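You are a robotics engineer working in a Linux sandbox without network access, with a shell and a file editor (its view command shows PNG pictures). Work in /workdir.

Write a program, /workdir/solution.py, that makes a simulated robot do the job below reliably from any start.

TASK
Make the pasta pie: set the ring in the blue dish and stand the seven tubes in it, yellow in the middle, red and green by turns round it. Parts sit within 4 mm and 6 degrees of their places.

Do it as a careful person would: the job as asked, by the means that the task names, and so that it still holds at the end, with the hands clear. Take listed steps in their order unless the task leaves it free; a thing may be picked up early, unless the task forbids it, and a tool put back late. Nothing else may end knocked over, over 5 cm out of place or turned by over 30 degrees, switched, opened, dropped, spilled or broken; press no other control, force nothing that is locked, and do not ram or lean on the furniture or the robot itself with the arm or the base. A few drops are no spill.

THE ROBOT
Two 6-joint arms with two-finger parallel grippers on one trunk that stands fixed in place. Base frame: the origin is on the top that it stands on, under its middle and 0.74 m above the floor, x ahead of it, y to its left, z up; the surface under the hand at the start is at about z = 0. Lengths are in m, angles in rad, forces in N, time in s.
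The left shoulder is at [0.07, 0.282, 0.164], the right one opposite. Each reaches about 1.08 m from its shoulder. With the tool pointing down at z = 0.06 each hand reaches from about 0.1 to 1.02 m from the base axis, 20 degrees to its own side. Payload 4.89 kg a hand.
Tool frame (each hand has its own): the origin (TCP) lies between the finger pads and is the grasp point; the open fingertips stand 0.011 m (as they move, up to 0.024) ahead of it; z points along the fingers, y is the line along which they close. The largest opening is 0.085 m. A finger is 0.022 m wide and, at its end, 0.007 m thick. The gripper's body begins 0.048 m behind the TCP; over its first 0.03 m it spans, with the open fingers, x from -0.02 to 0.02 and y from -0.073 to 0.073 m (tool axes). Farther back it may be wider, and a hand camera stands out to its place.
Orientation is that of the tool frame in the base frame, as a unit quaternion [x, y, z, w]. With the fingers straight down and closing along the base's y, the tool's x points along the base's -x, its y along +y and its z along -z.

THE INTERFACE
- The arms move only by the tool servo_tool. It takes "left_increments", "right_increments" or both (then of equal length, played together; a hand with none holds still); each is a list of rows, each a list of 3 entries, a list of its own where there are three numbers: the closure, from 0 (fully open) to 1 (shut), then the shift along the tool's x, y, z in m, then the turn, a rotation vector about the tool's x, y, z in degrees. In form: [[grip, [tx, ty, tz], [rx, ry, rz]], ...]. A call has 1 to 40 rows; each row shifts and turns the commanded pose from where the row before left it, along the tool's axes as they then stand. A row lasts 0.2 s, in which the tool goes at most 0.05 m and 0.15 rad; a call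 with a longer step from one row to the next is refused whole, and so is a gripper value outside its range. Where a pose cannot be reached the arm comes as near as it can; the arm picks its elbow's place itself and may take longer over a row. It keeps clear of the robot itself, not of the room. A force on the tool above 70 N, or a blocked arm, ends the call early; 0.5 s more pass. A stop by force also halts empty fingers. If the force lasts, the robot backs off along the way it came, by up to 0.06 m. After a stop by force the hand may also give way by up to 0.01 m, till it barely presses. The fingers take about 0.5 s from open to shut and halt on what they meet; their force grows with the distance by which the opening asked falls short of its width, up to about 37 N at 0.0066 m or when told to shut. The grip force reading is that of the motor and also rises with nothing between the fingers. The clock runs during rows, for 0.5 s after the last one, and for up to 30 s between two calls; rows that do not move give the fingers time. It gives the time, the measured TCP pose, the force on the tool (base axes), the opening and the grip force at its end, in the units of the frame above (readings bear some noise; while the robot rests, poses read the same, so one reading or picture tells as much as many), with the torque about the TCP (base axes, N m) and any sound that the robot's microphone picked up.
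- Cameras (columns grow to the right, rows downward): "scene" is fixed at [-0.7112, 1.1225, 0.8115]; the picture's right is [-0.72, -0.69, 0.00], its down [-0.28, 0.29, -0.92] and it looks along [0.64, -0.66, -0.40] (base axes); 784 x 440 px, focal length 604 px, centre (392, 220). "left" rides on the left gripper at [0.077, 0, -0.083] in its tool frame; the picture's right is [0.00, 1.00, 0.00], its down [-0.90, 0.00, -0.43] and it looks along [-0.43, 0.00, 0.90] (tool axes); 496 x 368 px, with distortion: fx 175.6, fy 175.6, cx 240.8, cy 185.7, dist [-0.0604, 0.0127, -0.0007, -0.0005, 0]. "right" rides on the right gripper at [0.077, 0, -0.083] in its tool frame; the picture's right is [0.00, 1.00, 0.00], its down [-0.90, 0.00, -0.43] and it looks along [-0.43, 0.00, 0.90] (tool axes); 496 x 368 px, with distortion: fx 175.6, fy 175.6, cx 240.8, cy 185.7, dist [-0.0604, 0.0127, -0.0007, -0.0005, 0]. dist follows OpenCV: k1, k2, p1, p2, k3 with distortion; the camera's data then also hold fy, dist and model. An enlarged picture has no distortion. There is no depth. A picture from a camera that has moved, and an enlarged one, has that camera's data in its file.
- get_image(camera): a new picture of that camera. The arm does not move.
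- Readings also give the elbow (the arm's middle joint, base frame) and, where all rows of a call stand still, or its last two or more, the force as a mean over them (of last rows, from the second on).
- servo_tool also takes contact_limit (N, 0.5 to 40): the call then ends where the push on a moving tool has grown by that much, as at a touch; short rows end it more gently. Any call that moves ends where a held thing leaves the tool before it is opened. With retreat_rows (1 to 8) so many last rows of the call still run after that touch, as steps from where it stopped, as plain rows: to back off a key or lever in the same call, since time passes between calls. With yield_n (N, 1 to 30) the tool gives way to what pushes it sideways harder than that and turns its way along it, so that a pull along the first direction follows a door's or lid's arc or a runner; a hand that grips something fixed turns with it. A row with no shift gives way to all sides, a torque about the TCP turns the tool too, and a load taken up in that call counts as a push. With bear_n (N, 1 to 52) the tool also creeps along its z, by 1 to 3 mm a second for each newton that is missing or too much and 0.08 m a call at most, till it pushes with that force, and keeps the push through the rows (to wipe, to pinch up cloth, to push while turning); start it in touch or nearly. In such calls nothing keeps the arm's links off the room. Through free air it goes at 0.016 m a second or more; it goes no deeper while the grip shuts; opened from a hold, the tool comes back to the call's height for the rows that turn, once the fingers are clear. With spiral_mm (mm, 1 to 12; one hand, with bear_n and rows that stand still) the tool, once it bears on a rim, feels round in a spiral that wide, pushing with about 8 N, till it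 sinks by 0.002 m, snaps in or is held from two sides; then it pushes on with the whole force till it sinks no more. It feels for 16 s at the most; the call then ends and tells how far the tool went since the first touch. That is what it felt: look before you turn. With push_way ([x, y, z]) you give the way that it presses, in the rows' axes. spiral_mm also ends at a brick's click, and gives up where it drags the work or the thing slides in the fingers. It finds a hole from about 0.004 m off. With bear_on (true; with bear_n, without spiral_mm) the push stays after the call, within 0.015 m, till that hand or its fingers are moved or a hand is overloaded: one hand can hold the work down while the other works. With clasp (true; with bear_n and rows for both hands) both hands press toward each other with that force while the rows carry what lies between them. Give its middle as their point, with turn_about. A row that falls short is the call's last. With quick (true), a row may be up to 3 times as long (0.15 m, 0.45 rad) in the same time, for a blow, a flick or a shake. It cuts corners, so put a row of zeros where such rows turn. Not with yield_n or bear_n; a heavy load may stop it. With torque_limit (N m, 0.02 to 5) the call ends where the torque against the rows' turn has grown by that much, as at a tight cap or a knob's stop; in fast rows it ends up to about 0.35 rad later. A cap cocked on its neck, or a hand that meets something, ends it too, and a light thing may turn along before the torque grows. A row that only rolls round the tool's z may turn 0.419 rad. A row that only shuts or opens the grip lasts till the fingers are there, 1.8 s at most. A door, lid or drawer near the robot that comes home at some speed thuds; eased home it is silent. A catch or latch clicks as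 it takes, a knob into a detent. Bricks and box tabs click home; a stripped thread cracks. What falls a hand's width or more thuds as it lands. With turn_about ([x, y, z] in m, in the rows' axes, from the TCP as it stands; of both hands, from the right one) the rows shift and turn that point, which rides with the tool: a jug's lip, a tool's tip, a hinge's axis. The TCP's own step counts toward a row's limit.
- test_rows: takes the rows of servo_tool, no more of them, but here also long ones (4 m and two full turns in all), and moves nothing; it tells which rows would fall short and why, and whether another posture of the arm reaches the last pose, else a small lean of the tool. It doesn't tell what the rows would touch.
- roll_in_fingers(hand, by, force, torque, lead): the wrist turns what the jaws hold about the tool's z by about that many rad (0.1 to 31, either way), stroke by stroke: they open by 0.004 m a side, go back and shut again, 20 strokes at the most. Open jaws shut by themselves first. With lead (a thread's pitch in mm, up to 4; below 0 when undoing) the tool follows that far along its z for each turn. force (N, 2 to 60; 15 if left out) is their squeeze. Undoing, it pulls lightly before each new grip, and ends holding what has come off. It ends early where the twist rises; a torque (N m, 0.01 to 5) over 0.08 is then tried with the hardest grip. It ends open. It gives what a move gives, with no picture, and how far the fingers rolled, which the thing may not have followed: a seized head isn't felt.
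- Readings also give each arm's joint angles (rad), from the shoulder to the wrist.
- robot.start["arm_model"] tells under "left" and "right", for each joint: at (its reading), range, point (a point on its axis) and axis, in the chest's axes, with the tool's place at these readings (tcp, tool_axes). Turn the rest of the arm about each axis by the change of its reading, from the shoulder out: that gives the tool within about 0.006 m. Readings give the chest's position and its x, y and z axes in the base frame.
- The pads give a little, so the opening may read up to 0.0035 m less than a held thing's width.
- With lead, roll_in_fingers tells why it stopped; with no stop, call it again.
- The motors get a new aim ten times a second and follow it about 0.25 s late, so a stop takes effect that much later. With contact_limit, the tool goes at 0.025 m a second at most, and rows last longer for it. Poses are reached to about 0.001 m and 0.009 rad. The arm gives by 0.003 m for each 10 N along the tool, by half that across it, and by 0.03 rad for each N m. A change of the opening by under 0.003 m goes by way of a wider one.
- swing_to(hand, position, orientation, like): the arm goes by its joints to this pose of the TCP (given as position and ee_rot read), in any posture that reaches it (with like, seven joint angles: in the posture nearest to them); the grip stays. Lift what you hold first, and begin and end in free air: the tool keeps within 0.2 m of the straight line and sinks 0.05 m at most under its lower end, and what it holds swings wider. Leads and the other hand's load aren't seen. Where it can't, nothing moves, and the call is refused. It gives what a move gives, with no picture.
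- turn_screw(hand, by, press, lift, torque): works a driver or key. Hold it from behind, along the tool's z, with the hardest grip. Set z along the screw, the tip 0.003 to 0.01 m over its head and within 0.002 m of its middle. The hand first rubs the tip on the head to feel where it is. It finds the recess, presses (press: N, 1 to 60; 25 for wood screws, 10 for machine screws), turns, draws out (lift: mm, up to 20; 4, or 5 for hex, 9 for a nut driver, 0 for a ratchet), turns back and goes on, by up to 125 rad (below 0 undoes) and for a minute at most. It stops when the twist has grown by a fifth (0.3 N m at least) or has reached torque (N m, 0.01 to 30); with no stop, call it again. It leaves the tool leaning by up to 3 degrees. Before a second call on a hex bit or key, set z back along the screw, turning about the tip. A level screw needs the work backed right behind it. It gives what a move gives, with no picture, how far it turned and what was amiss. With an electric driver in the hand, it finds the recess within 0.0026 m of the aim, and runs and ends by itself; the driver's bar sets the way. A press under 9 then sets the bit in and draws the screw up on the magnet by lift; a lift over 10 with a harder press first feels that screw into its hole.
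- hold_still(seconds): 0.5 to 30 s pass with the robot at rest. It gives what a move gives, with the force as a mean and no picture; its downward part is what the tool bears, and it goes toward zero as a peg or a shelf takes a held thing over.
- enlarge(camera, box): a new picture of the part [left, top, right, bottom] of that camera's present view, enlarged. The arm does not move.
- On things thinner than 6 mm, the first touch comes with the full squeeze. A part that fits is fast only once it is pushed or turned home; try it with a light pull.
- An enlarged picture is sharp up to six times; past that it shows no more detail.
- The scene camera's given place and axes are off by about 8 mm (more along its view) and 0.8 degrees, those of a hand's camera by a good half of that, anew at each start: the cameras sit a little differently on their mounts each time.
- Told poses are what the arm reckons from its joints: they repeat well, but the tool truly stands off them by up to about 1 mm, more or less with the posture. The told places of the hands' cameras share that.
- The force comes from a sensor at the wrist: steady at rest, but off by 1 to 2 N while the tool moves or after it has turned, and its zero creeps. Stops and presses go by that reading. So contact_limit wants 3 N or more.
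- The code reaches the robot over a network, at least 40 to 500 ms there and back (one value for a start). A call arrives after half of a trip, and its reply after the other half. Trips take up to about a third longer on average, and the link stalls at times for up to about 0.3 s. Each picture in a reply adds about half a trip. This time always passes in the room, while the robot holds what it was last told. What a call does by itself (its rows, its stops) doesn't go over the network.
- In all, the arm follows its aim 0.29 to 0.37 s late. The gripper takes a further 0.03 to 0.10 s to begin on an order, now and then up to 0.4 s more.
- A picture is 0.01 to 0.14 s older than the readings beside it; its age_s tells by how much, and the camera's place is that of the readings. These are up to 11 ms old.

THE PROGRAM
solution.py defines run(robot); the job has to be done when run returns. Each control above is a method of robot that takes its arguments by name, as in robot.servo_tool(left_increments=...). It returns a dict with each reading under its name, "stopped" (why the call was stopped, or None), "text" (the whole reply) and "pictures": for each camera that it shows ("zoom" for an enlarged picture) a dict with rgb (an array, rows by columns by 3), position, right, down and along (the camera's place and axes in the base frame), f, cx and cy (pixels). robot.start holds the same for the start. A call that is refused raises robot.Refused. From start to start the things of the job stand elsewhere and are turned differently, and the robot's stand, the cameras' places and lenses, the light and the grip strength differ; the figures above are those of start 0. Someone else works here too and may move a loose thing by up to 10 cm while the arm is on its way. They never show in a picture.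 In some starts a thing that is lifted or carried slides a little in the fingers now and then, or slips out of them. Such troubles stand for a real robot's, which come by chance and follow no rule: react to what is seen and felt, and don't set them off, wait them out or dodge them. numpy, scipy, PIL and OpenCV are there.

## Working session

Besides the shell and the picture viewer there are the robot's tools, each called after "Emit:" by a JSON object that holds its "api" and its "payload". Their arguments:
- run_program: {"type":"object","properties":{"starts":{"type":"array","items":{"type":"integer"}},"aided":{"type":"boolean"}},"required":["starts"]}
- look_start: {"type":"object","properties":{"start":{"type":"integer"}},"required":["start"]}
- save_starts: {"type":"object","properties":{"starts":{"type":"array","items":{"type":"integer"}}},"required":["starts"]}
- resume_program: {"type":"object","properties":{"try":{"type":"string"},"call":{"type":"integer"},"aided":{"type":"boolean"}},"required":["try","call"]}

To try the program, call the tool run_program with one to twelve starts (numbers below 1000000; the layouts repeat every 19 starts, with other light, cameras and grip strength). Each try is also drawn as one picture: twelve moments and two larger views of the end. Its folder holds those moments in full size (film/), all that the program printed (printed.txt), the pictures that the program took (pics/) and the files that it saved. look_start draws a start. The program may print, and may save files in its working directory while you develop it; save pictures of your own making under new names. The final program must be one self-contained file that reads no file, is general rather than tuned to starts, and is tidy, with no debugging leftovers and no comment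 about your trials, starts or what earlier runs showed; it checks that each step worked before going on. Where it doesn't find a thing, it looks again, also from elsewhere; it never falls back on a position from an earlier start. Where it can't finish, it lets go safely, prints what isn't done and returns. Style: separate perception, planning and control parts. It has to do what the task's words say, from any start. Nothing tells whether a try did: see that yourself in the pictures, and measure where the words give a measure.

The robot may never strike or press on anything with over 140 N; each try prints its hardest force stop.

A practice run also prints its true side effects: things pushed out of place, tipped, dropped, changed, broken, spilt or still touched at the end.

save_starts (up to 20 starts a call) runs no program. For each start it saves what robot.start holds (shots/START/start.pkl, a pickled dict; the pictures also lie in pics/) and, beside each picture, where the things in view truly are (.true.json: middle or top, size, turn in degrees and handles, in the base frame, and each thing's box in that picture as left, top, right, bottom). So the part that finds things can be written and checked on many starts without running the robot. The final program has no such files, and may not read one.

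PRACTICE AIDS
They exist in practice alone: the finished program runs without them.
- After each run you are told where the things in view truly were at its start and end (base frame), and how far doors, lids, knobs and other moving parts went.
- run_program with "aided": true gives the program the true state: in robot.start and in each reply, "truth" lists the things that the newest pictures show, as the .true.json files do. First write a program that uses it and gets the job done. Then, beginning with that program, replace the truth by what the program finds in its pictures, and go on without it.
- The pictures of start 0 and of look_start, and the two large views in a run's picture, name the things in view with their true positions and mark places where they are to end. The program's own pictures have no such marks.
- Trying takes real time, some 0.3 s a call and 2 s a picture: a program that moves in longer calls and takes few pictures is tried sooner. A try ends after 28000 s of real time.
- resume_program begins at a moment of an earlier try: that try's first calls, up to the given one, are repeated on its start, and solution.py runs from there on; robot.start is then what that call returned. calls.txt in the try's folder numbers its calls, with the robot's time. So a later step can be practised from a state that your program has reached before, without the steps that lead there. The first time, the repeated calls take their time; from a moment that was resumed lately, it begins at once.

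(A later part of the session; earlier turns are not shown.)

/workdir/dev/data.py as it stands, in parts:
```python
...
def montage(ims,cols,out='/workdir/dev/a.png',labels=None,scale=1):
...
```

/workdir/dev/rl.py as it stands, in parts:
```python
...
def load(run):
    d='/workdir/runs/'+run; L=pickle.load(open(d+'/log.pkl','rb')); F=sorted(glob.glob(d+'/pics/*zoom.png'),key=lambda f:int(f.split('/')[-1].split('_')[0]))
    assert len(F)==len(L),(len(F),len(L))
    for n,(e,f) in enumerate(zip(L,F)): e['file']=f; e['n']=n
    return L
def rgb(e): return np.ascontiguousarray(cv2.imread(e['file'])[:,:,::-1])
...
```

```bash
cd /workdir/dev; cat p3_control.py; cat tail.py drop_tail.py build.sh rl.py sb.sh tr.sh
```

```text
# =============================================================================
# Control
# =============================================================================

MOST_ROUNDS, MOST_SETBACKS_IN_A_ROW = 60, 8

# Where the left hand stands to look over the table, as (x, y, z, pitch); the right one mirrors it.
# The first two cover the table, and the others are visited while something is still missing.
LOOKOUTS = ((0.40, 0.20, 0.36, -6), (0.44, 0.30, 0.36, 18), (0.30, 0.12, 0.25, 35), (0.46, 0.34, 0.36, -18))
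LOOKOUT_BOXES = ([0, 0, 300, 222], [196, 0, 496, 222])

# Views of the dish that calibrate the left hand's camera, as (y from the dish, z, yaw).
CALIBRATION = ((0.0, 0.26, 0), (0.07, 0.14, 0), (-0.07, 0.14, 0), (0.0, 0.12, -110), (0.0, 0.12, 100), (0.0, 0.12, 0))


class Setback(Exception):
    """A step did not work out. The next round looks again and goes on from what it finds."""


class Hand:
    """One arm with its gripper and camera."""

    def __init__(self, robot, side):
        self.robot, self.side, self.sign = robot, side, 1 if side == "left" else -1
        self.reading = robot.start
        self.arm = Arm(robot.start["arm_model"][side], np.array(robot.start["chest position"]))
        self.aim, self.opening = self.pose, FULL_OPENING  # as last commanded
        self.misses = []  # poses of the grasps that came to nothing
        self.lens = robot.start["pictures"][side]
        self.camera = np.linalg.inv(self.pose) @ make_pose(
            self.lens["position"], np.c_[self.lens["right"], self.lens["down"], self.lens["along"]])
        self.mount = np.zeros(6)

    @property
    def pose(self):
        return make_pose(self.reading[self.side + "_position"],
                         Rotation.from_quat(self.reading[self.side + "_ee_rot"]).as_matrix())

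    @property
    def width(self):
        return self.reading[self.side + "_width"]

    def rows(self, poses):
        grip = float(np.clip(1 - self.opening / FULL_OPENING, 0, 1))
        return {self.side + "_increments": [[grip, within(a, b[:3, 3]).tolist(), (turn_between(a, b) / DEG).tolist()]
                                            for a, b in zip([self.aim, *poses], poses)]}

    def can_follow(self, route, end):
        stride = len(route) // 38 + 1
        try:
            return "every row is in reach" in self.robot.test_rows(**self.rows(route[::-stride][::-1] + [end]))
        except self.robot.Refused:
            return False

    def follow(self, poses, step=0.045, **options):
        """Move through these poses and come to rest. Returns why it was stopped, or None."""
        poses = [pose for a, b in zip([self.aim, *poses], poses) for pose in steps(a, b, step, 0.13)]
        poses += poses[-1:] * (3 if len(poses) > 4 and not options else 1)
        for first in range(0, len(poses), 40):
            part = poses[first:first + 40]
            self.reading = self.robot.servo_tool(**self.rows(part), **options)
            self.aim = part[-1]
            if self.reading["stopped"]:
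                break
        short, askew = np.linalg.norm([self.pose[:3, 3] - self.aim[:3, 3], turn_between(self.aim, self.pose)], axis=1)
        # The arm sticks and slips about its aim, so a small miss only counts in part.
        self.aim = between(self.aim, self.pose, 0.25 if short < 0.002 and askew < DEG else 1.0)
        return self.reading["stopped"] or ("the arm fell short" if short > 0.006 else None)

    def move(self, poses, **options):
        stopped = self.follow(poses, **options)
        if stopped:
            raise Setback(stopped)

    def feel_to(self, pose, step, force=4):
        """Go toward a pose until something is touched. Returns how far the tool stays above it."""
        self.follow([pose], step, contact_limit=force)
        return self.pose[2, 3] - pose[2, 3]

    def set_opening(self, opening):
        if opening != self.opening:
            self.opening = opening
            self.follow([self.aim])

    def look(self, box):
        picture = self.robot.enlarge(camera=self.side, box=box)["pictures"]["zoom"]
        gripper = [place(self.pose, lattice(*part)) for part in hand_boxes(self.width)[:7]]
        return View(picture, self.mount).without(gripper)

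    def look_at(self, point, radius):
        """An enlarged view of what lies within a radius of a point."""
        *across, depth = within(self.pose @ self.camera, point)
        slope = np.array(across) / depth
        spread, (k1, k2) = slope @ slope, self.lens["dist"][:2]
        middle = [self.lens["cx"], self.lens["cy"]] + self.lens["f"] * slope * (1 + k1 * spread + k2 * spread ** 2)
        size = np.array(self.lens["rgb"].shape[1::-1])
        half = np.minimum(self.lens["f"] * radius / depth * np.sqrt(1 + spread) * size / size[1], size / 2)
        middle = np.clip(middle, half, size - half)
        return self.look(np.r_[middle - half, middle + half].astype(int).tolist())


class Cook:
    """Makes the pie, one hand at a time."""

    def __init__(self, robot):
        self.hands = [Hand(robot, "left"), Hand(robot, "right")]
        self.hand = self.hands[0]  # the one at work
        self.setbacks = (Setback, robot.Refused)
        self.scene = Scene()
        self.dish_known = self.table_known = False
        self.pie_seen_by = None  # the hand that has seen the pie as it is now
        self.held = self.grasp = None  # what the hand holds, in the tool frame, and how it was taken

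    # --- Getting about ---

    def other(self, hand):
        return self.hands[hand is self.hands[0]]

    def planner(self, hand, but=None, room_at=None):
        """A planner for this hand; with `room_at`, for when the other one has made room at that spot."""
        other = self.other(hand)
        pose = other.pose if room_at is None else rest_pose(self.scene, other.arm, room_at)
        return Planner(self.scene, hand.arm, other.arm, pose, but)

    def go(self, hand, goal):
        if np.allclose(hand.pose, goal, atol=0.01):
            return
        load = self.held.surface() if self.held and hand is self.hand else NO_LOAD
        for route in self.planner(hand).routes(hand.aim, goal, max(hand.width, hand.opening), load):
            if hand.can_follow(route, goal):
                hand.move(route)
                return
        raise Setback("there is no clear way for the arm")

    def over_dish(self, aside=0.0, height=HOVER_HEIGHT + 0.01, yaw=0.0):
        return make_pose(self.scene.dish + [0.0, aside, height], pointing_down(yaw))

    def use(self, hand, spot=None):
        """Make this the hand at work, with the other one out of its way."""
        other = self.other(hand)
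        rest = rest_pose(self.scene, other.arm, self.scene.dish if spot is None else spot)
        if hand.sign * hand.pose[1, 3] < -0.15 and not np.allclose(other.pose, rest, atol=0.01):
            self.go(hand, self.over_dish())
        self.go(other, rest)
        self.hand = hand

    def approach(self, visits):
        """Go above the first of these visits that the arm can make, and return it."""
        for visit in itertools.islice(visits, 40):
            if self.hand.can_follow(visit.route, visit.pose):
                self.hand.move(visit.route)
                return visit
        raise Setback("the hand has no room there")

    def rise(self):
        pose = self.hand.aim
        if pose[2, 3] < HOVER_HEIGHT - 0.005:
            self.hand.follow(steps(pose, shifted(pose, UP * 0.016), 0.008, 1) + [hover_over(pose)])

    # --- Looking ---

    def survey(self):
        """Look over the table, from further places while something is missing."""
        views, calibrated = [], all(hand.mount.any() for hand in self.hands)
        for count, (x, y, z, pitch) in enumerate(LOOKOUTS, 1):
            for hand in (self.hand, self.other(self.hand)):
                with suppress(Setback):
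                    if count > 2 and self.scene.dish is not None:
                        self.use(hand)
                    hand.opening = FULL_OPENING
                    self.go(hand, make_pose([x, y * hand.sign, z], pointing_down(0.0, pitch * DEG)))
                views += [hand.look(box) for box in LOOKOUT_BOXES]
            if count >= 2 and read_table(views, self.scene, tubes=calibrated):
                break
        if self.scene.dish is None:
            raise Setback("the dish was not found")
        self.dish_known, self.table_known = True, calibrated

    def calibrate(self, hand):
        """Find how the hand's camera sits on its mount, from views of the dish."""
        self.use(hand)
        views = []
        for aside, height, yaw in CALIBRATION:
            self.go(hand, self.over_dish(aside * hand.sign, height, yaw * hand.sign * DEG))
            views.append(hand.look_at(self.scene.dish + UP * DISH_HEIGHT, 0.08))
        dish, mount, share = fit_dish(views, self.scene.dish, calibrate=True)
        if share < 0.4:
            self.dish_known = False
            raise Setback("the views of the dish do not agree")
        self.scene.dish, hand.mount = dish, mount

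    def check_dish(self, views, leeway):
        """Where these close views show the dish, provided that it has not been moved."""
        dish, _, share = fit_dish(views, self.scene.dish)
        if share < 0.15 or level_gap(dish, self.scene.dish) > leeway:
            self.dish_known = False
            raise Setback("the dish is not where it was")
        return dish

    def inspect_pie(self, hand):
        """Look into the dish from two places."""
        self.use(hand)
        hand.opening, views = FULL_OPENING, []
        for aside in (0.03, -0.03):
            self.go(hand, self.over_dish(aside))
            views.append(hand.look_at(self.scene.dish + UP * 0.035, 0.07))
        move_dish(self.scene, self.check_dish(views, 0.01))
        read_pie(views, self.scene)
        self.pie_seen_by = hand

    def look_closely(self, thing):
        """From above a thing, place it and its neighbours anew, and return it."""
        if in_the_dish(self.scene, thing.centre) and self.pie_seen_by is self.hand:
            return thing
        view = self.hand.look_at(thing.centre, 0.09)
        self.table_known &= read_near([view], self.scene, thing.centre)
        if isinstance(thing, Ring):
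            thing = self.scene.ring = fit_ring([view], thing, 0.012, 0.0)
        else:
            alike = [tube for tube in self.scene.loose
                     if tube.colour == thing.colour and level_gap(tube.centre, thing.centre) < 0.03]
            thing = min(alike, key=lambda tube: level_gap(tube.centre, thing.centre), default=None)
        if thing is None:
            raise Setback("the thing is not where it was")
        return thing

    def look_at_held(self):
        """See how the held thing sits in the fingers now, and that the dish is still below."""
        self.check_hold()
        hand, thing = self.hand, self.held.moved(self.hand.pose)
        if isinstance(thing, Ring):
            thing = fit_rim([hand.look_at(thing.top, 0.068)], thing, 0.008, (1, 0, 1, 0, 1, 0), hand.pose)
        else:
            thing = fit_held_tube(hand.look_at(thing.top, 0.028), thing, hand.pose)
        if thing is None:
            raise Setback("the thing does not sit in the fingers as it should")
        self.held = thing.moved(np.linalg.inv(hand.pose))
        self.check_dish([hand.look_at(self.scene.dish + UP * DISH_HEIGHT, 0.075)], 0.003)

    # --- Handling ---

    def choose(self, things):
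        """The thing among these that is easiest to take, and the hand for it; None if none can be taken."""
        choices = []
        for thing, hand in itertools.product(things, self.hands):
            if grasp := next(self.planner(hand, thing, thing.centre).pick_ups(hand.aim, thing, hand.misses), None):
                choices.append((grasp.cost + 0.4 * (hand is not self.hand), thing, hand))
        return min(choices, key=lambda choice: choice[0])[1:] if choices else None

    def take(self, thing, hand):
        hand.misses.append(make_pose(thing.centre))
        self.use(hand, thing.centre)
        hand.opening = FULL_OPENING
        hand.misses[-1] = self.approach(self.planner(hand, thing).pick_ups(hand.aim, thing, hand.misses[:-1])).pose
        thing = self.look_closely(thing)
        grasp = self.approach(self.planner(hand, thing).pick_ups(hand.aim, thing, hand.misses[:-1]))
        if level_gap(thing.centre, self.scene.dish) < 2 * DISH_RADIUS:
            self.pie_seen_by = None
        hand.set_opening(grasp.opening)
        if hand.feel_to(shifted(grasp.pose, UP * 0.025), 0.005, 6) > 0.004 or hand.feel_to(grasp.pose, 0.003, 5) > 0.004:
            raise Setback("the fingers met something on the way down")
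        hand.set_opening(max(grasp.width - 0.008, 0.0))
        self.held, self.grasp = thing.moved(np.linalg.inv(grasp.pose)), grasp
        self.check_hold()
        hand.misses.pop()
        forget(self.scene, thing)
        self.rise()
        self.check_hold()

    def holds(self):
        return self.held is not None and -0.0025 < self.hand.width - self.grasp.width < 0.003

    def check_hold(self):
        if not self.holds():
            raise Setback("the fingers do not hold what they should")

    def release(self, play):
        """Open the fingers by this much and rise."""
        self.hand.set_opening(min(self.hand.width + play, FULL_OPENING))
        self.held = None
        self.rise()

    def set_down(self):
        """Set the held thing down on a free spot of the table, upright if the grasp allows."""
        hand = self.hand
        visit = self.approach(self.planner(hand).set_downs(hand.aim, self.held.surface(), self.grasp.rest_pitch))
        self.check_hold()
        if hand.feel_to(shifted(visit.pose, UP * 0.015), 0.005, 6) > 0.003:
            raise Setback("the spot is not free")
        hand.feel_to(shifted(visit.pose, UP * -0.006), 0.0015)
        self.check_hold()
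        if isinstance(self.held, Tube):
            self.scene.loose.append(self.held.moved(hand.pose))
        self.release(0.016)

    def set_ring(self, hand):
        """Bring the ring into the dish, with its clasp as the leaflet shows it."""
        def seat():
            return (make_pose(self.scene.dish + UP * DISH_FLOOR, turn(UP * CLASP_BEARING))
                    @ np.linalg.inv(self.held.pose))

        if self.pie_seen_by is not hand:
            self.inspect_pie(hand)
        self.take(self.scene.ring, hand)
        self.pie_seen_by = None
        self.go(hand, hover_over(seat()))
        self.look_at_held()
        for aside in (np.zeros(3), *heading(round_about(6)[[0, 3, 1, 4, 2, 5]]) * 0.0015):
            hand.move([shifted(seat(), aside + UP * (0.012 if aside.any() else 0.022))])
            if hand.feel_to(shifted(seat(), aside - UP * 0.003), 0.0015) < 0.007:
                self.check_hold()
                self.scene.ring = self.held.moved(hand.pose)
                self.release(0.01)
                return
            hand.move([shifted(hand.aim, UP * 0.003)])
        raise Setback("the ring caught on the dish")

    def put_aside(self, tube, hand):
        self.take(tube, hand)
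        self.set_down()

    def stand_in_pie(self, tube, hand, slot):
        """Take a tube and stand it in the slot of this number, or on the table if it could only be taken aslant."""
        if tube.upright and self.pie_seen_by is not hand:
            self.inspect_pie(hand)
            if not ring_is_set(self.scene) or slot not in empty_slots(self.scene):
                return
        self.take(tube, hand)
        if abs(self.held.axis[2]) < 0.99 or not tube.upright:
            self.set_down()
            return
        self.pie_seen_by = None
        way = way_into(self.scene, slots(self.scene)[slot][1])
        wishes = insertions(self.held, way[-1], round_about(36))
        pose = self.approach(self.planner(hand).visits(hand.aim, wishes, self.held.surface())).pose
        for _ in range(3):
            self.look_at_held()
            if self.insert(way, np.arctan2(-pose[1, 0], -pose[0, 0])):
                self.release(RELEASE_OPENING - hand.width)
                return
            self.rise()
        raise Setback("the tube caught on its way in")

    def insert(self, way, yaw):
        """Lower the held tube along its way by feel. Returns whether it went in."""
        hand = self.hand
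        visit = next(self.planner(hand).visits(hand.aim, insertions(self.held, way[-1], [yaw])), None)
        if visit is None:
            raise Setback("the hand has no room there")
        past_tubes, past_ring = (holding_upright(self.held, centre, yaw) for centre in way[:2])
        hand.move([shifted(past_tubes, UP * (TUBE_LENGTH + height)) for height in (0.009, 0.005)])
        for pose, height in ((past_tubes, RING_HEIGHT + 0.007), (past_ring, RING_HEIGHT + 0.003),
                             (past_ring, RING_HEIGHT - 0.006)):
            if hand.feel_to(shifted(pose, UP * height), 0.0015) > 0.003:
                return False
        hand.feel_to(visit.pose, 0.002, 5)
        self.check_hold()
        return place(hand.pose, self.held.centre)[2] - way[-1][2] < TUBE_BITE + 0.006

    def let_go(self):
        """After a setback: put down what the hand still holds, and leave it open and raised."""
        self.table_known = False
        if self.held is not None:
            self.pie_seen_by = None
        for put_down in (self.set_down, self.put_back):
            if self.holds():
                with suppress(*self.setbacks):
                    self.rise()
                    put_down()
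        if self.holds():
            self.hand.feel_to(shifted(self.hand.aim, UP * -self.held.moved(self.hand.aim).surface()[:, 2].min()), 0.003)
        self.release(0.013 if self.held else 0.0)

    def put_back(self):
        self.go(self.hand, hover_over(self.grasp.pose))
        self.hand.feel_to(self.grasp.pose, 0.003)
        self.release(0.013)

    # --- The job ---

    def next_step(self):
        """Do the next thing that the pie lacks. Returns whether the pie was found complete."""
        scene = self.scene
        if not self.dish_known:
            self.survey()
        for hand in self.hands[::-1]:
            if not hand.mount.any():
                self.calibrate(hand)
        if self.pie_seen_by is None:
            self.inspect_pie(self.hand)
        if choice := self.choose(strays(scene)):
            self.put_aside(*choice)
            return False
        if not undone(scene):
            return True
        if not self.table_known:
            self.survey()
        if not ring_is_set(scene):
            if scene.ring is None or not (choice := self.choose([scene.ring])):
                raise Setback("the ring is not to be had")
            self.set_ring(choice[1])
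            return False
        for slot in empty_slots(scene):
            if choice := self.choose([tube for tube in scene.loose if tube.colour == RECIPE[slot][0]]):
                self.stand_in_pie(*choice, slot)
                return False
        raise Setback("the missing tubes are not to be had")

    def make_pie(self):
        for hand in self.hands:
            hand.follow([shifted(hand.aim, UP * max(SAFE_HEIGHT - hand.aim[2, 3], 0.0))])
        done, in_a_row = False, 0
        for _ in range(MOST_ROUNDS):
            try:
                done, in_a_row = self.next_step(), 0
            except self.setbacks as setback:
                self.note(setback)
                self.let_go()
                in_a_row += 1
            if done or in_a_row >= MOST_SETBACKS_IN_A_ROW:
                break
        for hand in (self.hand, self.other(self.hand)):
            with suppress(*self.setbacks):
                self.go(hand, make_pose([0.44, 0.3 * hand.sign, SAFE_HEIGHT], pointing_down()))
        print("The pasta pie is made." if done else "Not done: " + "; ".join(undone(self.scene) or ["the last check"]))

    def note(self, setback):
        print("Looking again:", setback)


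def run(robot):
    Cook(robot).make_pie()


# ---- DEV TAIL ----
import pickle, time, traceback
_LOG=[]; _F=None; _STATE={'t':0,'n':0,'truth':None}
np.set_printoptions(precision=1,suppress=True,linewidth=200)
def _w(*a):
    _F.write('%4d %6.1f '%(_STATE['n'],_STATE['t'])+' '.join(map(str,a))+'\n'); _F.flush()
def _d(x):
    if isinstance(x,Tube): return '%s%s t%.1f'%(x.colour[0],x.centre*1000,np.degrees(np.arccos(min(1,abs(x.axis[2])))))
    if isinstance(x,Ring): return 'ring%s b%.1f t%s'%(x.pose[:3,3]*1000,x.bearing/DEG,x.axis[:2]/DEG)
    if isinstance(x,Visit): return 'V(%s z%s x%s o%.0f c%.1f rp%.0f)'%(x.pose[:3,3]*1000,x.pose[:3,2],x.pose[:3,0],x.opening*1000,x.cost,x.rest_pitch/DEG)
    if isinstance(x,Hand): return x.side
    if isinstance(x,Scene): return 'table%s dish%s leaf%s %s boards%d\n        loose %s\n        in %s'%(_d(x.table),_d(x.dish),_d(x.leaflet),_d(x.ring),len(x.boards),_d(x.loose),_d(x.in_dish))
    if isinstance(x,np.ndarray): return str(x[:3,3]*1000) if x.shape==(4,4) else str(x*1000) if x.size<7 else '.'
    if isinstance(x,(list,tuple)): return '['+', '.join(_d(i) for i in x[:8])+']'
    if isinstance(x,View): return 'v%s'%getattr(x,'n','')
    if isinstance(x,float): return '%.4f'%x
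    if isinstance(x,(str,int,bool,np.bool_,Exception)) or x is None: return str(x)
    return '.'
def _trace(owner,name,after=None):
    f=owner[name] if isinstance(owner,dict) else getattr(owner,name)
    def g(*a,**k):
        t=time.process_time(); r=f(*a,**k)
        if name!='choose' or a[1]: _w(name,*[_d(x) for x in a if not isinstance(x,Cook)],'->',_d(r),after(*a) if after else '','(%.1fs)'%(time.process_time()-t) if time.process_time()-t>1 else ''); return r
    if isinstance(owner,dict): owner[name]=g
    else: setattr(owner,name,g)
class _Proxy:
    def __init__(s,r): s._r=r; s.start=r.start; s.Refused=r.Refused
    def __getattr__(s,n):
        def f(**k):
            _STATE['n']+=1
            r=getattr(s._r,n)(**k); _STATE['t']=r.get('time_s',_STATE['t'])
            if n=='enlarge': _STATE['pic']=r['pictures']['zoom']; _STATE['truth']=r.get('truth')
            ex={a:b for a,b in r.items() if not a.startswith(('left_','right_','chest','every')) and 'times;' not in a and 'stopped in' not in a and 'joints allow' not in a and a not in('text','truth','pictures','time_s') and b}
            if ex: _w('  !',n,str(ex)[:330])
            return r
        return f
_look=Hand.look
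def _look2(self,box):
    v=_look(self,box); v.n=len(_LOG)
    who=[f.name for f in traceback.extract_stack() if hasattr(Cook,f.name)][-1]
    p=dict(_STATE['pic']); p['rgb']=None
    _LOG.append(dict(tag=who,call=_STATE['n'],hand=self.side,pose=self.pose,width=self.width,mount=self.mount.copy(),pic=p,truth=_STATE['truth']))
    return v
Hand.look=_look2
for _n in ('read_table','read_pie','fit_ring','fit_dish','way_into'):
    if _n in globals(): _trace(globals(),_n)
for _n in ('approach','look_closely','choose','set_down'): _trace(Cook,_n)
_trace(Cook,'look_at_held',lambda c:_d(c.held))
for _n in ('feel_to','set_opening'): _trace(Hand,_n,lambda h,*a:'at%s w%.1f F%s'%(_d(h.pose),h.width*1000,h.reading[h.side+'_contact_force']))
_note=Cook.note
def _note2(self,e):
    _w('SETBACK',e,[f.name for f in traceback.extract_tb(e.__traceback__) if f.name!='g'][1:])
    _STATE['sb']=_STATE.get('sb',0)+1
    if _STATE['sb']>_MAXSB: raise SystemError('too many')
Cook.note=_note2
_run=run
def run(robot):
    global _F
    _F=open('trace.txt','w')
    try: _run(_Proxy(robot))
    except Exception as e: _w(traceback.format_exc()); print('CRASH',repr(e)[:80])
    finally: pickle.dump(_LOG,open('log.pkl','wb')); print('setbacks',_STATE.get('sb',0))
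_rng=np.random.default_rng()
def _make(self):
    for hand in self.hands: hand.follow([shifted(hand.aim, UP * max(SAFE_HEIGHT - hand.aim[2, 3], 0.0))])
    k=_rng.integers(0,5); sc=self.scene
    while not (sc.dish is not None and ring_is_set(sc) and self.pie_seen_by is None and len(sc.loose)<=7-k):
        try: self.next_step()
        except self.setbacks as e: self.note(e); self.let_go()
    for i in range(3):
        try:
            ch=self.choose([t for t in sc.loose if t.upright and (t.colour=='red' or i==1)]) or self.choose([t for t in sc.loose if t.upright])
            if not ch: break
            self.take(*ch); h=self.hand; self.use(h)
            off=heading(_rng.uniform(0,7))*_rng.uniform(.015,.045)
            self.go(h,make_pose(sc.dish+off+UP*.135,pointing_down(_rng.uniform(-1,1),_rng.uniform(-.25,.25))))
            self.release(.02); h.opening=FULL_OPENING
            for dx,dy,yaw in ((0,.03,0),(0,-.03,0),(0,0,100),(0,0,-100),(.05,0,0)):
                with suppress(Setback):
                    self.go(h,shifted(self.over_dish(dy,yaw=yaw*DEG),[dx,0,0])); h.look_at(sc.dish+UP*.035,.07)
        except self.setbacks as e: self.note(e); self.let_go(); self.survey()
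Cook.make_pie=_make; Cook._make=_make
#!/bin/sh
# build.sh [max setbacks]: with an argument, adds the dev tail
cd /workdir/dev
cat p0_common.py > ../solution.py; for p in p1_perception.py p2_planning.py p3_control.py; do printf '\n\n' >> ../solution.py; cat $p >> ../solution.py; done
python3 - <<'P'
import re
s=open('/workdir/solution.py').read(); open('/workdir/solution.py','w').write(re.sub(r'\n{4,}','\n\n\n',s))
P
cp ../solution.py lib.py
if [ -n "$1" ]; then cat tail.py >> ../solution.py; echo "_MAXSB=$1" >> ../solution.py; fi
python3 -c "import ast;ast.parse(open('/workdir/solution.py').read())"
import pickle,glob,cv2,sys
from lib import *
from data import montage
np.set_printoptions(precision=1,suppress=True,linewidth=170)
def load(run):
    d='/workdir/runs/'+run; L=pickle.load(open(d+'/log.pkl','rb')); F=sorted(glob.glob(d+'/pics/*zoom.png'),key=lambda f:int(f.split('/')[-1].split('_')[0]))
    assert len(F)==len(L),(len(F),len(L))
    for n,(e,f) in enumerate(zip(L,F)): e['file']=f; e['n']=n
    return L
def rgb(e): return np.ascontiguousarray(cv2.imread(e['file'])[:,:,::-1])
def view(e): return View(dict(e['pic'],rgb=rgb(e)),e['mount']).without([place(e['pose'],lattice(*b)) for b in hand_boxes(e['width'])[:7]])
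if __name__=='__main__':
    L=load(sys.argv[1]); k=[int(a) for a in sys.argv[2:]]; montage([rgb(L[i]) for i in k],min(len(k),4),labels=k,scale=.75 if len(k)>3 else 1)
#!/bin/sh
# sb.sh NNN : setbacks and odd replies of a run
for d in /workdir/runs/$1_start*; do grep -E "SETBACK|  !|Error" $d/trace.txt | grep -vE "as was asked|test_rows" | sed "s/ \+/ /g; s/^/${d##*start}:/; s/'//g; s/; the commanded pose.*one//" | cut -c1-200 | head -${2:-10}; done
#!/bin/sh
# tr.sh RUN from to : compact trace between call numbers
awk -v a=$2 -v b=$3 '/^ *[0-9]+ +[0-9]+\.[0-9] /{n=$1} n>=a&&n<=b' /workdir/runs/$1/trace.txt | grep -vE "${4:-fit_dish|way_into|as was asked}" | sed 's/ \+/ /g; s/-> None at//; s/\[ /[/g; s/ \]/]/g; s/\. / /g; s/\.\]/]/g; s/ t0.0//g; s/table\[[^]]*\] //; s/leaf\[[^]]*\] //' | awk '/^ loose/{if($0==last)next; last=$0} {print}' | cut -c1-${W:-260}
```

```bash
cd /workdir/dev; ./sb.sh 014; ./build.sh 14; cat > e6.py <<'E'
from rl import *
import sys
ims=[];lab=[]
for d in sorted(glob.glob('/workdir/runs/014_*')):
    run=d.split('/')[-1]; L=load(run); M=[e for e in L if e['tag']=='_make']
    print(run,[e['n'] for e in M])
E
python3 e6.py
```

```text
38: 1 1.5 ! servo_tool {head pan, tilt: [-0.014, 1.065]}
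38: 2 2.9 ! servo_tool {head pan, tilt: [-0.014, 1.065]}
38: 4 5.6 ! servo_tool {head pan, tilt: [-0.014, 1.065]}
38: 8 8.5 ! servo_tool {head pan, tilt: [-0.014, 1.065]}
38: 12 12.3 ! servo_tool {head pan, tilt: [-0.014, 1.065]}
38: 16 16.2 ! servo_tool {head pan, tilt: [-0.014, 1.065]}
38: 20 20.6 ! servo_tool {head pan, tilt: [-0.014, 1.065]}
38: 22 24.3 ! servo_tool {head pan, tilt: [-0.014, 1.065]}
38: 25 26.4 ! servo_tool {head pan, tilt: [-0.014, 1.065]}
38: 28 29.1 ! servo_tool {head pan, tilt: [-0.014, 1.065]}
40: 215 399.6 SETBACK the fingers do not hold what they should [next_step, stand_in_pie, take, check_hold]
40: 286 546.3 SETBACK the fingers do not hold what they should [take, check_hold]
41: 206 310.7 SETBACK the fingers do not hold what they should [next_step, stand_in_pie, take, check_hold]
44: 149 240.5 ! servo_tool {stopped: stopped in row 5 (left hand): the held thing left the tool}
44: 149 240.5 SETBACK the fingers do not hold what they should [next_step, stand_in_pie, take, check_hold]
48: 169 293.5 ! servo_tool {heard: thud}
49: 1 1.5 ! servo_tool {head pan, tilt: [0.0, 1.145]}
49: 2 3.0 ! servo_tool {head pan, tilt: [0.0, 1.145]}
49: 4 6.1 ! servo_tool {head pan, tilt: [0.0, 1.145]}
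49: 8 9.2 ! servo_tool {head pan, tilt: [0.0, 1.145]}
49: 12 13.1 ! servo_tool {head pan, tilt: [0.0, 1.145]}
49: 16 17.0 ! servo_tool {head pan, tilt: [0.0, 1.145]}
49: 20 21.1 ! servo_tool {head pan, tilt: [0.0, 1.145]}
49: 22 24.8 ! servo_tool {head pan, tilt: [0.0, 1.145]}
49: 25 26.8 ! servo_tool {head pan, tilt: [0.0, 1.145]}
49: 28 29.5 ! servo_tool {head pan, tilt: [0.0, 1.145]}
014_start27 [39, 40, 41, 42, 43, 45, 46, 47, 48, 49, 51, 52, 53, 54, 55]
014_start38 [34, 35, 36, 37, 38, 40, 41, 42, 43, 44, 46, 47, 48, 49, 50]
014_start39 [39, 40, 41, 42, 43, 45, 46, 47, 48, 49, 51, 52, 53, 54, 55]
014_start40 [56, 57, 58, 59, 60, 62, 63, 64, 65, 66]
014_start41 [65, 66, 67, 68, 69, 71, 72, 73, 74, 75, 77, 78, 79, 80, 81]
014_start42 [53, 54, 55, 56, 57, 59, 60, 61, 62, 63]
014_start44 [61, 62, 63, 64, 65, 67, 68, 69, 70, 71, 73, 74, 75, 76, 77]
014_start47 [41, 42, 43, 44, 45, 47, 48, 49, 50, 51, 53, 54, 55, 56, 57]
014_start48 [39, 40, 41, 42, 43, 45, 46, 47, 48, 49, 51, 52, 53, 54, 55]
014_start49 [57, 58, 59, 60, 61, 63, 64, 65, 66, 67, 69, 70, 71, 72, 73]
```

Emit:
{"api": "run_program", "payload": {"starts": [32,33,34,35,36,37], "aided": true}}

```text
start 32: the program ran to its end; ended at 697 s after 376 calls; force stops 0; side effects: none; picture: runs/015_start32/film.png
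truly, at the start (base frame, m): baking ring middle [0.486, 0.413, 0.017], turned 135.0 degrees; filled pasta tube middle [0.23, -0.249, 0.015], turned -179.0 degrees; filled pasta tube middle [0.278, 0.238, 0.034], turned -50.0 degrees; filled pasta tube middle [0.436, 0.209, 0.024], turned 137.0 degrees; filled pasta tube middle [0.353, -0.091, 0.024], turned -144.0 degrees; filled pasta tube middle [0.243, 0.084, 0.015], turned 138.0 degrees; filled pasta tube middle [0.247, -0.111, 0.034], turned -82.0 degrees; filled pasta tube middle [0.189, -0.254, 0.015], turned -177.0 degrees; leaflet middle [0.587, 0.102, 0.133], turned -90.0 degrees; iron pie dish middle [0.355, 0.011, 0.009], turned -90.0 degrees
truly, at the end (base frame, m): baking ring middle [0.353, 0.006, 0.025], turned -109.0 degrees; filled pasta tube middle [0.356, 0.011, 0.032], turned -57.0 degrees; filled pasta tube middle [0.327, -0.004, 0.032], turned -74.0 degrees; filled pasta tube middle [0.382, 0.028, 0.032], turned 112.0 degrees; filled pasta tube middle [0.382, -0.005, 0.032], turned -169.0 degrees; filled pasta tube middle [0.326, 0.027, 0.032], turned 15.0 degrees; filled pasta tube middle [0.354, 0.042, 0.032], turned -62.0 degrees; filled pasta tube middle [0.355, -0.021, 0.032], turned -150.0 degrees; leaflet middle [0.587, 0.102, 0.133], turned -90.0 degrees; floured board middle [0.297, 0.206, 0.005], turned -59.0 degrees; floured board middle [0.217, -0.147, 0.005], turned -82.0 degrees
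The pasta pie is made.
setbacks 0

start 33: the program ran to its end; ended at 750 s after 514 calls; force stops 0; side effects: none; picture: runs/015_start33/film.png
truly, at the start (base frame, m): baking ring middle [0.255, 0.43, 0.017], turned -149.0 degrees; filled pasta tube middle [0.305, -0.202, 0.034], turned -86.0 degrees; filled pasta tube middle [0.014, 0.236, 0.024], turned 46.0 degrees; filled pasta tube middle [0.257, 0.164, 0.034], turned -135.0 degrees; filled pasta tube middle [0.253, -0.132, 0.034], turned -144.0 degrees; filled pasta tube middle [0.218, 0.231, 0.034], turned 35.0 degrees; filled pasta tube middle [0.326, -0.144, 0.034], turned -161.0 degrees; filled pasta tube middle [0.062, -0.07, 0.024], turned 66.0 degrees; leaflet middle [0.498, 0.034, 0.133], turned -102.0 degrees; iron pie dish middle [0.255, 0.011, 0.009], turned -90.0 degrees; floured board middle [0.268, -0.172, 0.005], turned -86.0 degrees; floured board middle [0.228, 0.18, 0.005], turned -90.0 degrees
truly, at the end (base frame, m): baking ring middle [0.254, 0.006, 0.025], turned -109.0 degrees; filled pasta tube middle [0.254, 0.011, 0.032], turned -51.0 degrees; filled pasta tube middle [0.228, -0.005, 0.032], turned 39.0 degrees; filled pasta tube middle [0.282, 0.027, 0.032], turned -145.0 degrees; filled pasta tube middle [0.255, 0.043, 0.032], turned -121.0 degrees; filled pasta tube middle [0.229, 0.026, 0.032], turned 24.0 degrees; filled pasta tube middle [0.283, -0.004, 0.032], turned -121.0 degrees; filled pasta tube middle [0.255, -0.019, 0.032], turned 74.0 degrees; leaflet middle [0.498, 0.034, 0.133], turned -102.0 degrees; floured board middle [0.268, -0.172, 0.005], turned -86.0 degrees; floured board middle [0.228, 0.18, 0.005], turned -90.0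 degrees
The pasta pie is made.
setbacks 3

start 34: the program ran to its end; ended at 572 s after 358 calls; force stops 0; side effects: none; picture: runs/015_start34/film.png
truly, at the start (base frame, m): baking ring middle [0.268, 0.293, 0.017], turned -133.0 degrees; filled pasta tube middle [0.559, -0.304, 0.024], turned 170.0 degrees; filled pasta tube middle [0.238, 0.134, 0.034], turned -105.0 degrees; filled pasta tube middle [0.438, 0.028, 0.024], turned -44.0 degrees; filled pasta tube middle [0.325, -0.264, 0.034], turned 151.0 degrees; filled pasta tube middle [0.242, -0.104, 0.024], turned 176.0 degrees; filled pasta tube middle [0.405, -0.347, 0.024], turned -98.0 degrees; filled pasta tube middle [0.454, -0.269, 0.024], turned -143.0 degrees; leaflet middle [0.61, 0.018, 0.133], turned -80.0 degrees; floured board middle [0.308, -0.234, 0.005], turned -94.0 degrees; iron pie dish middle [0.355, -0.089, 0.009], turned -90.0 degrees; floured board middle [0.314, 0.095, 0.005], turned -82.0 degrees
truly, at the end (base frame, m): baking ring middle [0.352, -0.095, 0.025], turned -112.0 degrees; filled pasta tube middle [0.355, -0.089, 0.032], turned -160.0 degrees; filled pasta tube middle [0.382, -0.105, 0.032], turned -95.0 degrees; filled pasta tube middle [0.381, -0.073, 0.032], turned -54.0 degrees; filled pasta tube middle [0.353, -0.058, 0.032], turned 141.0 degrees; filled pasta tube middle [0.328, -0.074, 0.032], turned -104.0 degrees; filled pasta tube middle [0.329, -0.104, 0.032], turned -93.0 degrees; filled pasta tube middle [0.353, -0.122, 0.032], turned -112.0 degrees; floured board middle [0.308, -0.234, 0.005], turned -94.0 degrees; iron pie dish middle [0.355, -0.089, 0.009], turned -90.0 degrees; leaflet middle [0.61, 0.018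, 0.133], turned -80.0 degrees; floured board middle [0.314, 0.095, 0.005], turned -82.0 degrees
The pasta pie is made.
setbacks 1

start 35: the program ran to its end; ended at 1099 s after 640 calls; force stops 0; side effects: none; picture: runs/015_start35/film.png
truly, at the start (base frame, m): baking ring middle [0.425, 0.347, 0.017], turned -171.0 degrees; filled pasta tube middle [0.458, -0.323, 0.015], turned 98.0 degrees; filled pasta tube middle [0.189, 0.178, 0.024], turned 76.0 degrees; filled pasta tube middle [0.404, 0.071, 0.015], turned 9.0 degrees; filled pasta tube middle [0.305, -0.187, 0.034], turned 63.0 degrees; filled pasta tube middle [0.113, -0.027, 0.024], turned 141.0 degrees; filled pasta tube middle [0.43, -0.176, 0.015], turned 100.0 degrees; filled pasta tube middle [0.152, -0.13, 0.024], turned 13.0 degrees; leaflet middle [0.569, -0.03, 0.133], turned -91.0 degrees; floured board middle [0.346, 0.162, 0.005], turned -80.0 degrees; floured board middle [0.34, -0.238, 0.005], turned -74.0 degrees
truly, at the end (base frame, m): baking ring middle [0.302, -0.045, 0.025], turned -110.0 degrees; filled pasta tube middle [0.304, -0.038, 0.032], turned 96.0 degrees; filled pasta tube middle [0.306, -0.008, 0.032], turned -24.0 degrees; filled pasta tube middle [0.277, -0.023, 0.032], turned -45.0 degrees; filled pasta tube middle [0.278, -0.053, 0.032], turned -14.0 degrees; filled pasta tube middle [0.304, -0.069, 0.032], turned -89.0 degrees; filled pasta tube middle [0.333, -0.055, 0.032], turned 150.0 degrees; filled pasta tube middle [0.332, -0.023, 0.032], turned 33.0 degrees; floured board middle [0.34, -0.239, 0.005], turned -75.0 degrees; floured board middle [0.346, 0.162, 0.005], turned -80.0 degrees; leaflet middle [0.569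, -0.03, 0.133], turned -91.0 degrees
The pasta pie is made.
setbacks 6

start 36: the program ran to its end; ended at 525 s after 329 calls; force stops 0; side effects: none; picture: runs/015_start36/film.png
truly, at the start (base frame, m): baking ring middle [0.289, 0.282, 0.017], turned -106.0 degrees; filled pasta tube middle [0.491, -0.344, 0.024], turned -173.0 degrees; filled pasta tube middle [0.364, 0.109, 0.034], turned -92.0 degrees; filled pasta tube middle [0.455, -0.123, 0.024], turned -30.0 degrees; filled pasta tube middle [0.344, -0.203, 0.034], turned 76.0 degrees; filled pasta tube middle [0.394, 0.056, 0.034], turned -128.0 degrees; filled pasta tube middle [0.459, -0.22, 0.024], turned -67.0 degrees; leaflet middle [0.609, -0.061, 0.133], turned -86.0 degrees; floured board middle [0.355, -0.264, 0.005], turned -90.0 degrees; iron pie dish middle [0.355, -0.089, 0.009], turned -90.0 degrees; floured board middle [0.397, 0.076, 0.005], turned -92.0 degrees
truly, at the end (base frame, m): baking ring middle [0.353, -0.095, 0.025], turned -108.0 degrees; filled pasta tube middle [0.355, -0.089, 0.032], turned -128.0 degrees; filled pasta tube middle [0.383, -0.104, 0.032], turned -132.0 degrees; filled pasta tube middle [0.328, -0.073, 0.032], turned 25.0 degrees; filled pasta tube middle [0.354, -0.057, 0.032], turned 96.0 degrees; filled pasta tube middle [0.381, -0.073, 0.032], turned -138.0 degrees; filled pasta tube middle [0.327, -0.103, 0.032], turned -47.0 degrees; filled pasta tube middle [0.354, -0.12, 0.032], turned 165.0 degrees; floured board middle [0.355, -0.264, 0.005], turned -90.0 degrees; leaflet middle [0.609, -0.061, 0.133], turned -86.0 degrees; iron pie dish middle [0.355, -0.089, 0.009], turned -90.0 degrees; floured board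 middle [0.397, 0.076, 0.005], turned -92.0 degrees
The pasta pie is made.
setbacks 0

start 37: the program ran to its end; ended at 555 s after 391 calls; force stops 0; side effects: none; picture: runs/015_start37/film.png
truly, at the start (base frame, m): baking ring middle [0.261, 0.346, 0.017], turned -45.0 degrees; filled pasta tube middle [0.478, -0.201, 0.015], turned -92.0 degrees; filled pasta tube middle [0.235, 0.092, 0.024], turned -32.0 degrees; filled pasta tube middle [0.428, 0.102, 0.034], turned -94.0 degrees; filled pasta tube middle [0.333, -0.16, 0.034], turned -94.0 degrees; filled pasta tube middle [0.351, 0.081, 0.034], turned -67.0 degrees; filled pasta tube middle [0.403, -0.165, 0.034], turned -94.0 degrees; floured board middle [0.395, 0.136, 0.005], turned -94.0 degrees; leaflet middle [0.604, -0.06, 0.133], turned -88.0 degrees; floured board middle [0.365, -0.194, 0.005], turned -94.0 degrees; iron pie dish middle [0.355, -0.039, 0.009], turned -90.0 degrees
truly, at the end (base frame, m): baking ring middle [0.354, -0.045, 0.025], turned -110.0 degrees; filled pasta tube middle [0.355, -0.04, 0.032], turned -146.0 degrees; filled pasta tube middle [0.328, -0.055, 0.032], turned -18.0 degrees; filled pasta tube middle [0.382, -0.024, 0.032], turned -93.0 degrees; filled pasta tube middle [0.381, -0.054, 0.032], turned -125.0 degrees; filled pasta tube middle [0.329, -0.024, 0.032], turned -167.0 degrees; filled pasta tube middle [0.355, -0.009, 0.032], turned -59.0 degrees; filled pasta tube middle [0.355, -0.07, 0.032], turned 52.0 degrees; floured board middle [0.365, -0.194, 0.005], turned -94.0 degrees; floured board middle [0.395, 0.136, 0.005], turned -94.0 degrees; leaflet middle [0.604, -0.06, 0.133], turned -88.0 degrees; iron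 pie dish middle [0.355, -0.039, 0.009], turned -90.0 degrees
The pasta pie is made.
setbacks 1
```

```bash
cd /workdir/dev; sed -i 's/"as was asked|test_rows"/"as was asked|test_rows|servo_tool ..head pan[^:]*: [^:]*$"/' sb.sh; sed -i "s/('left_','right_','chest','every')/('left_','right_','chest','every','head')/" tail.py; ./sb.sh 015 20
```

```text
33: 364 566.9 SETBACK the hand has no room there [next_step, stand_in_pie, take, approach]
33: 418 592.4 SETBACK the hand has no room there [next_step, stand_in_pie, take, approach]
33: 452 642.6 SETBACK the hand has no room there [next_step, stand_in_pie, approach]
34: 177 281.3 SETBACK the fingers do not hold what they should [next_step, stand_in_pie, take, check_hold]
35: 92 134.2 SETBACK the fingers do not hold what they should [next_step, set_ring, take, check_hold]
35: 184 281.6 ! servo_tool {stopped: stopped in row 5 (left hand): the held thing left the tool}
35: 184 281.6 SETBACK stopped in row 5 (left hand): the held thing left the tool [next_step, stand_in_pie, approach, move]
35: 229 343.9 ! servo_tool {stopped: stopped in row 11 (right hand): the held thing left the tool}
35: 229 343.9 SETBACK stopped in row 11 (right hand): the held thing left the tool [next_step, stand_in_pie, approach, move]
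35: 268 412.3 ! servo_tool {stopped: stopped in row 30 (left hand): the held thing left the tool}
35: 268 412.3 SETBACK stopped in row 30 (left hand): the held thing left the tool [next_step, stand_in_pie, set_down, approach, move]
35: 399 660.3 ! servo_tool {stopped: stopped in row 12 (left hand): the held thing left the tool}
35: 399 660.3 SETBACK stopped in row 12 (left hand): the held thing left the tool [next_step, stand_in_pie, approach, move]
35: 580 1012.7 ! servo_tool {stopped: stopped in row 14 (right hand): the held thing left the tool}
35: 580 1012.7 SETBACK the spot is not free [next_step, stand_in_pie, set_down]
37: 328 476.9 SETBACK the fingers do not hold what they should [next_step, stand_in_pie, take, check_hold]
```

```bash
cd /workdir/dev; cat > e6.py <<'E'
from rl import *
import sys
ims=[];lab=[]
for run,ns in (('27',[39,51]),('38',[34,46]),('39',[39,51]),('40',[56,62]),('41',[65,77]),('42',[53,59])):
    L=load('014_start'+run)
    for n in ns: ims.append(rgb(L[n])); lab.append(f'{run}:{n}')
montage(ims,4,labels=lab,scale=.75)
E
python3 e6.py
```

```text
(no output)
```

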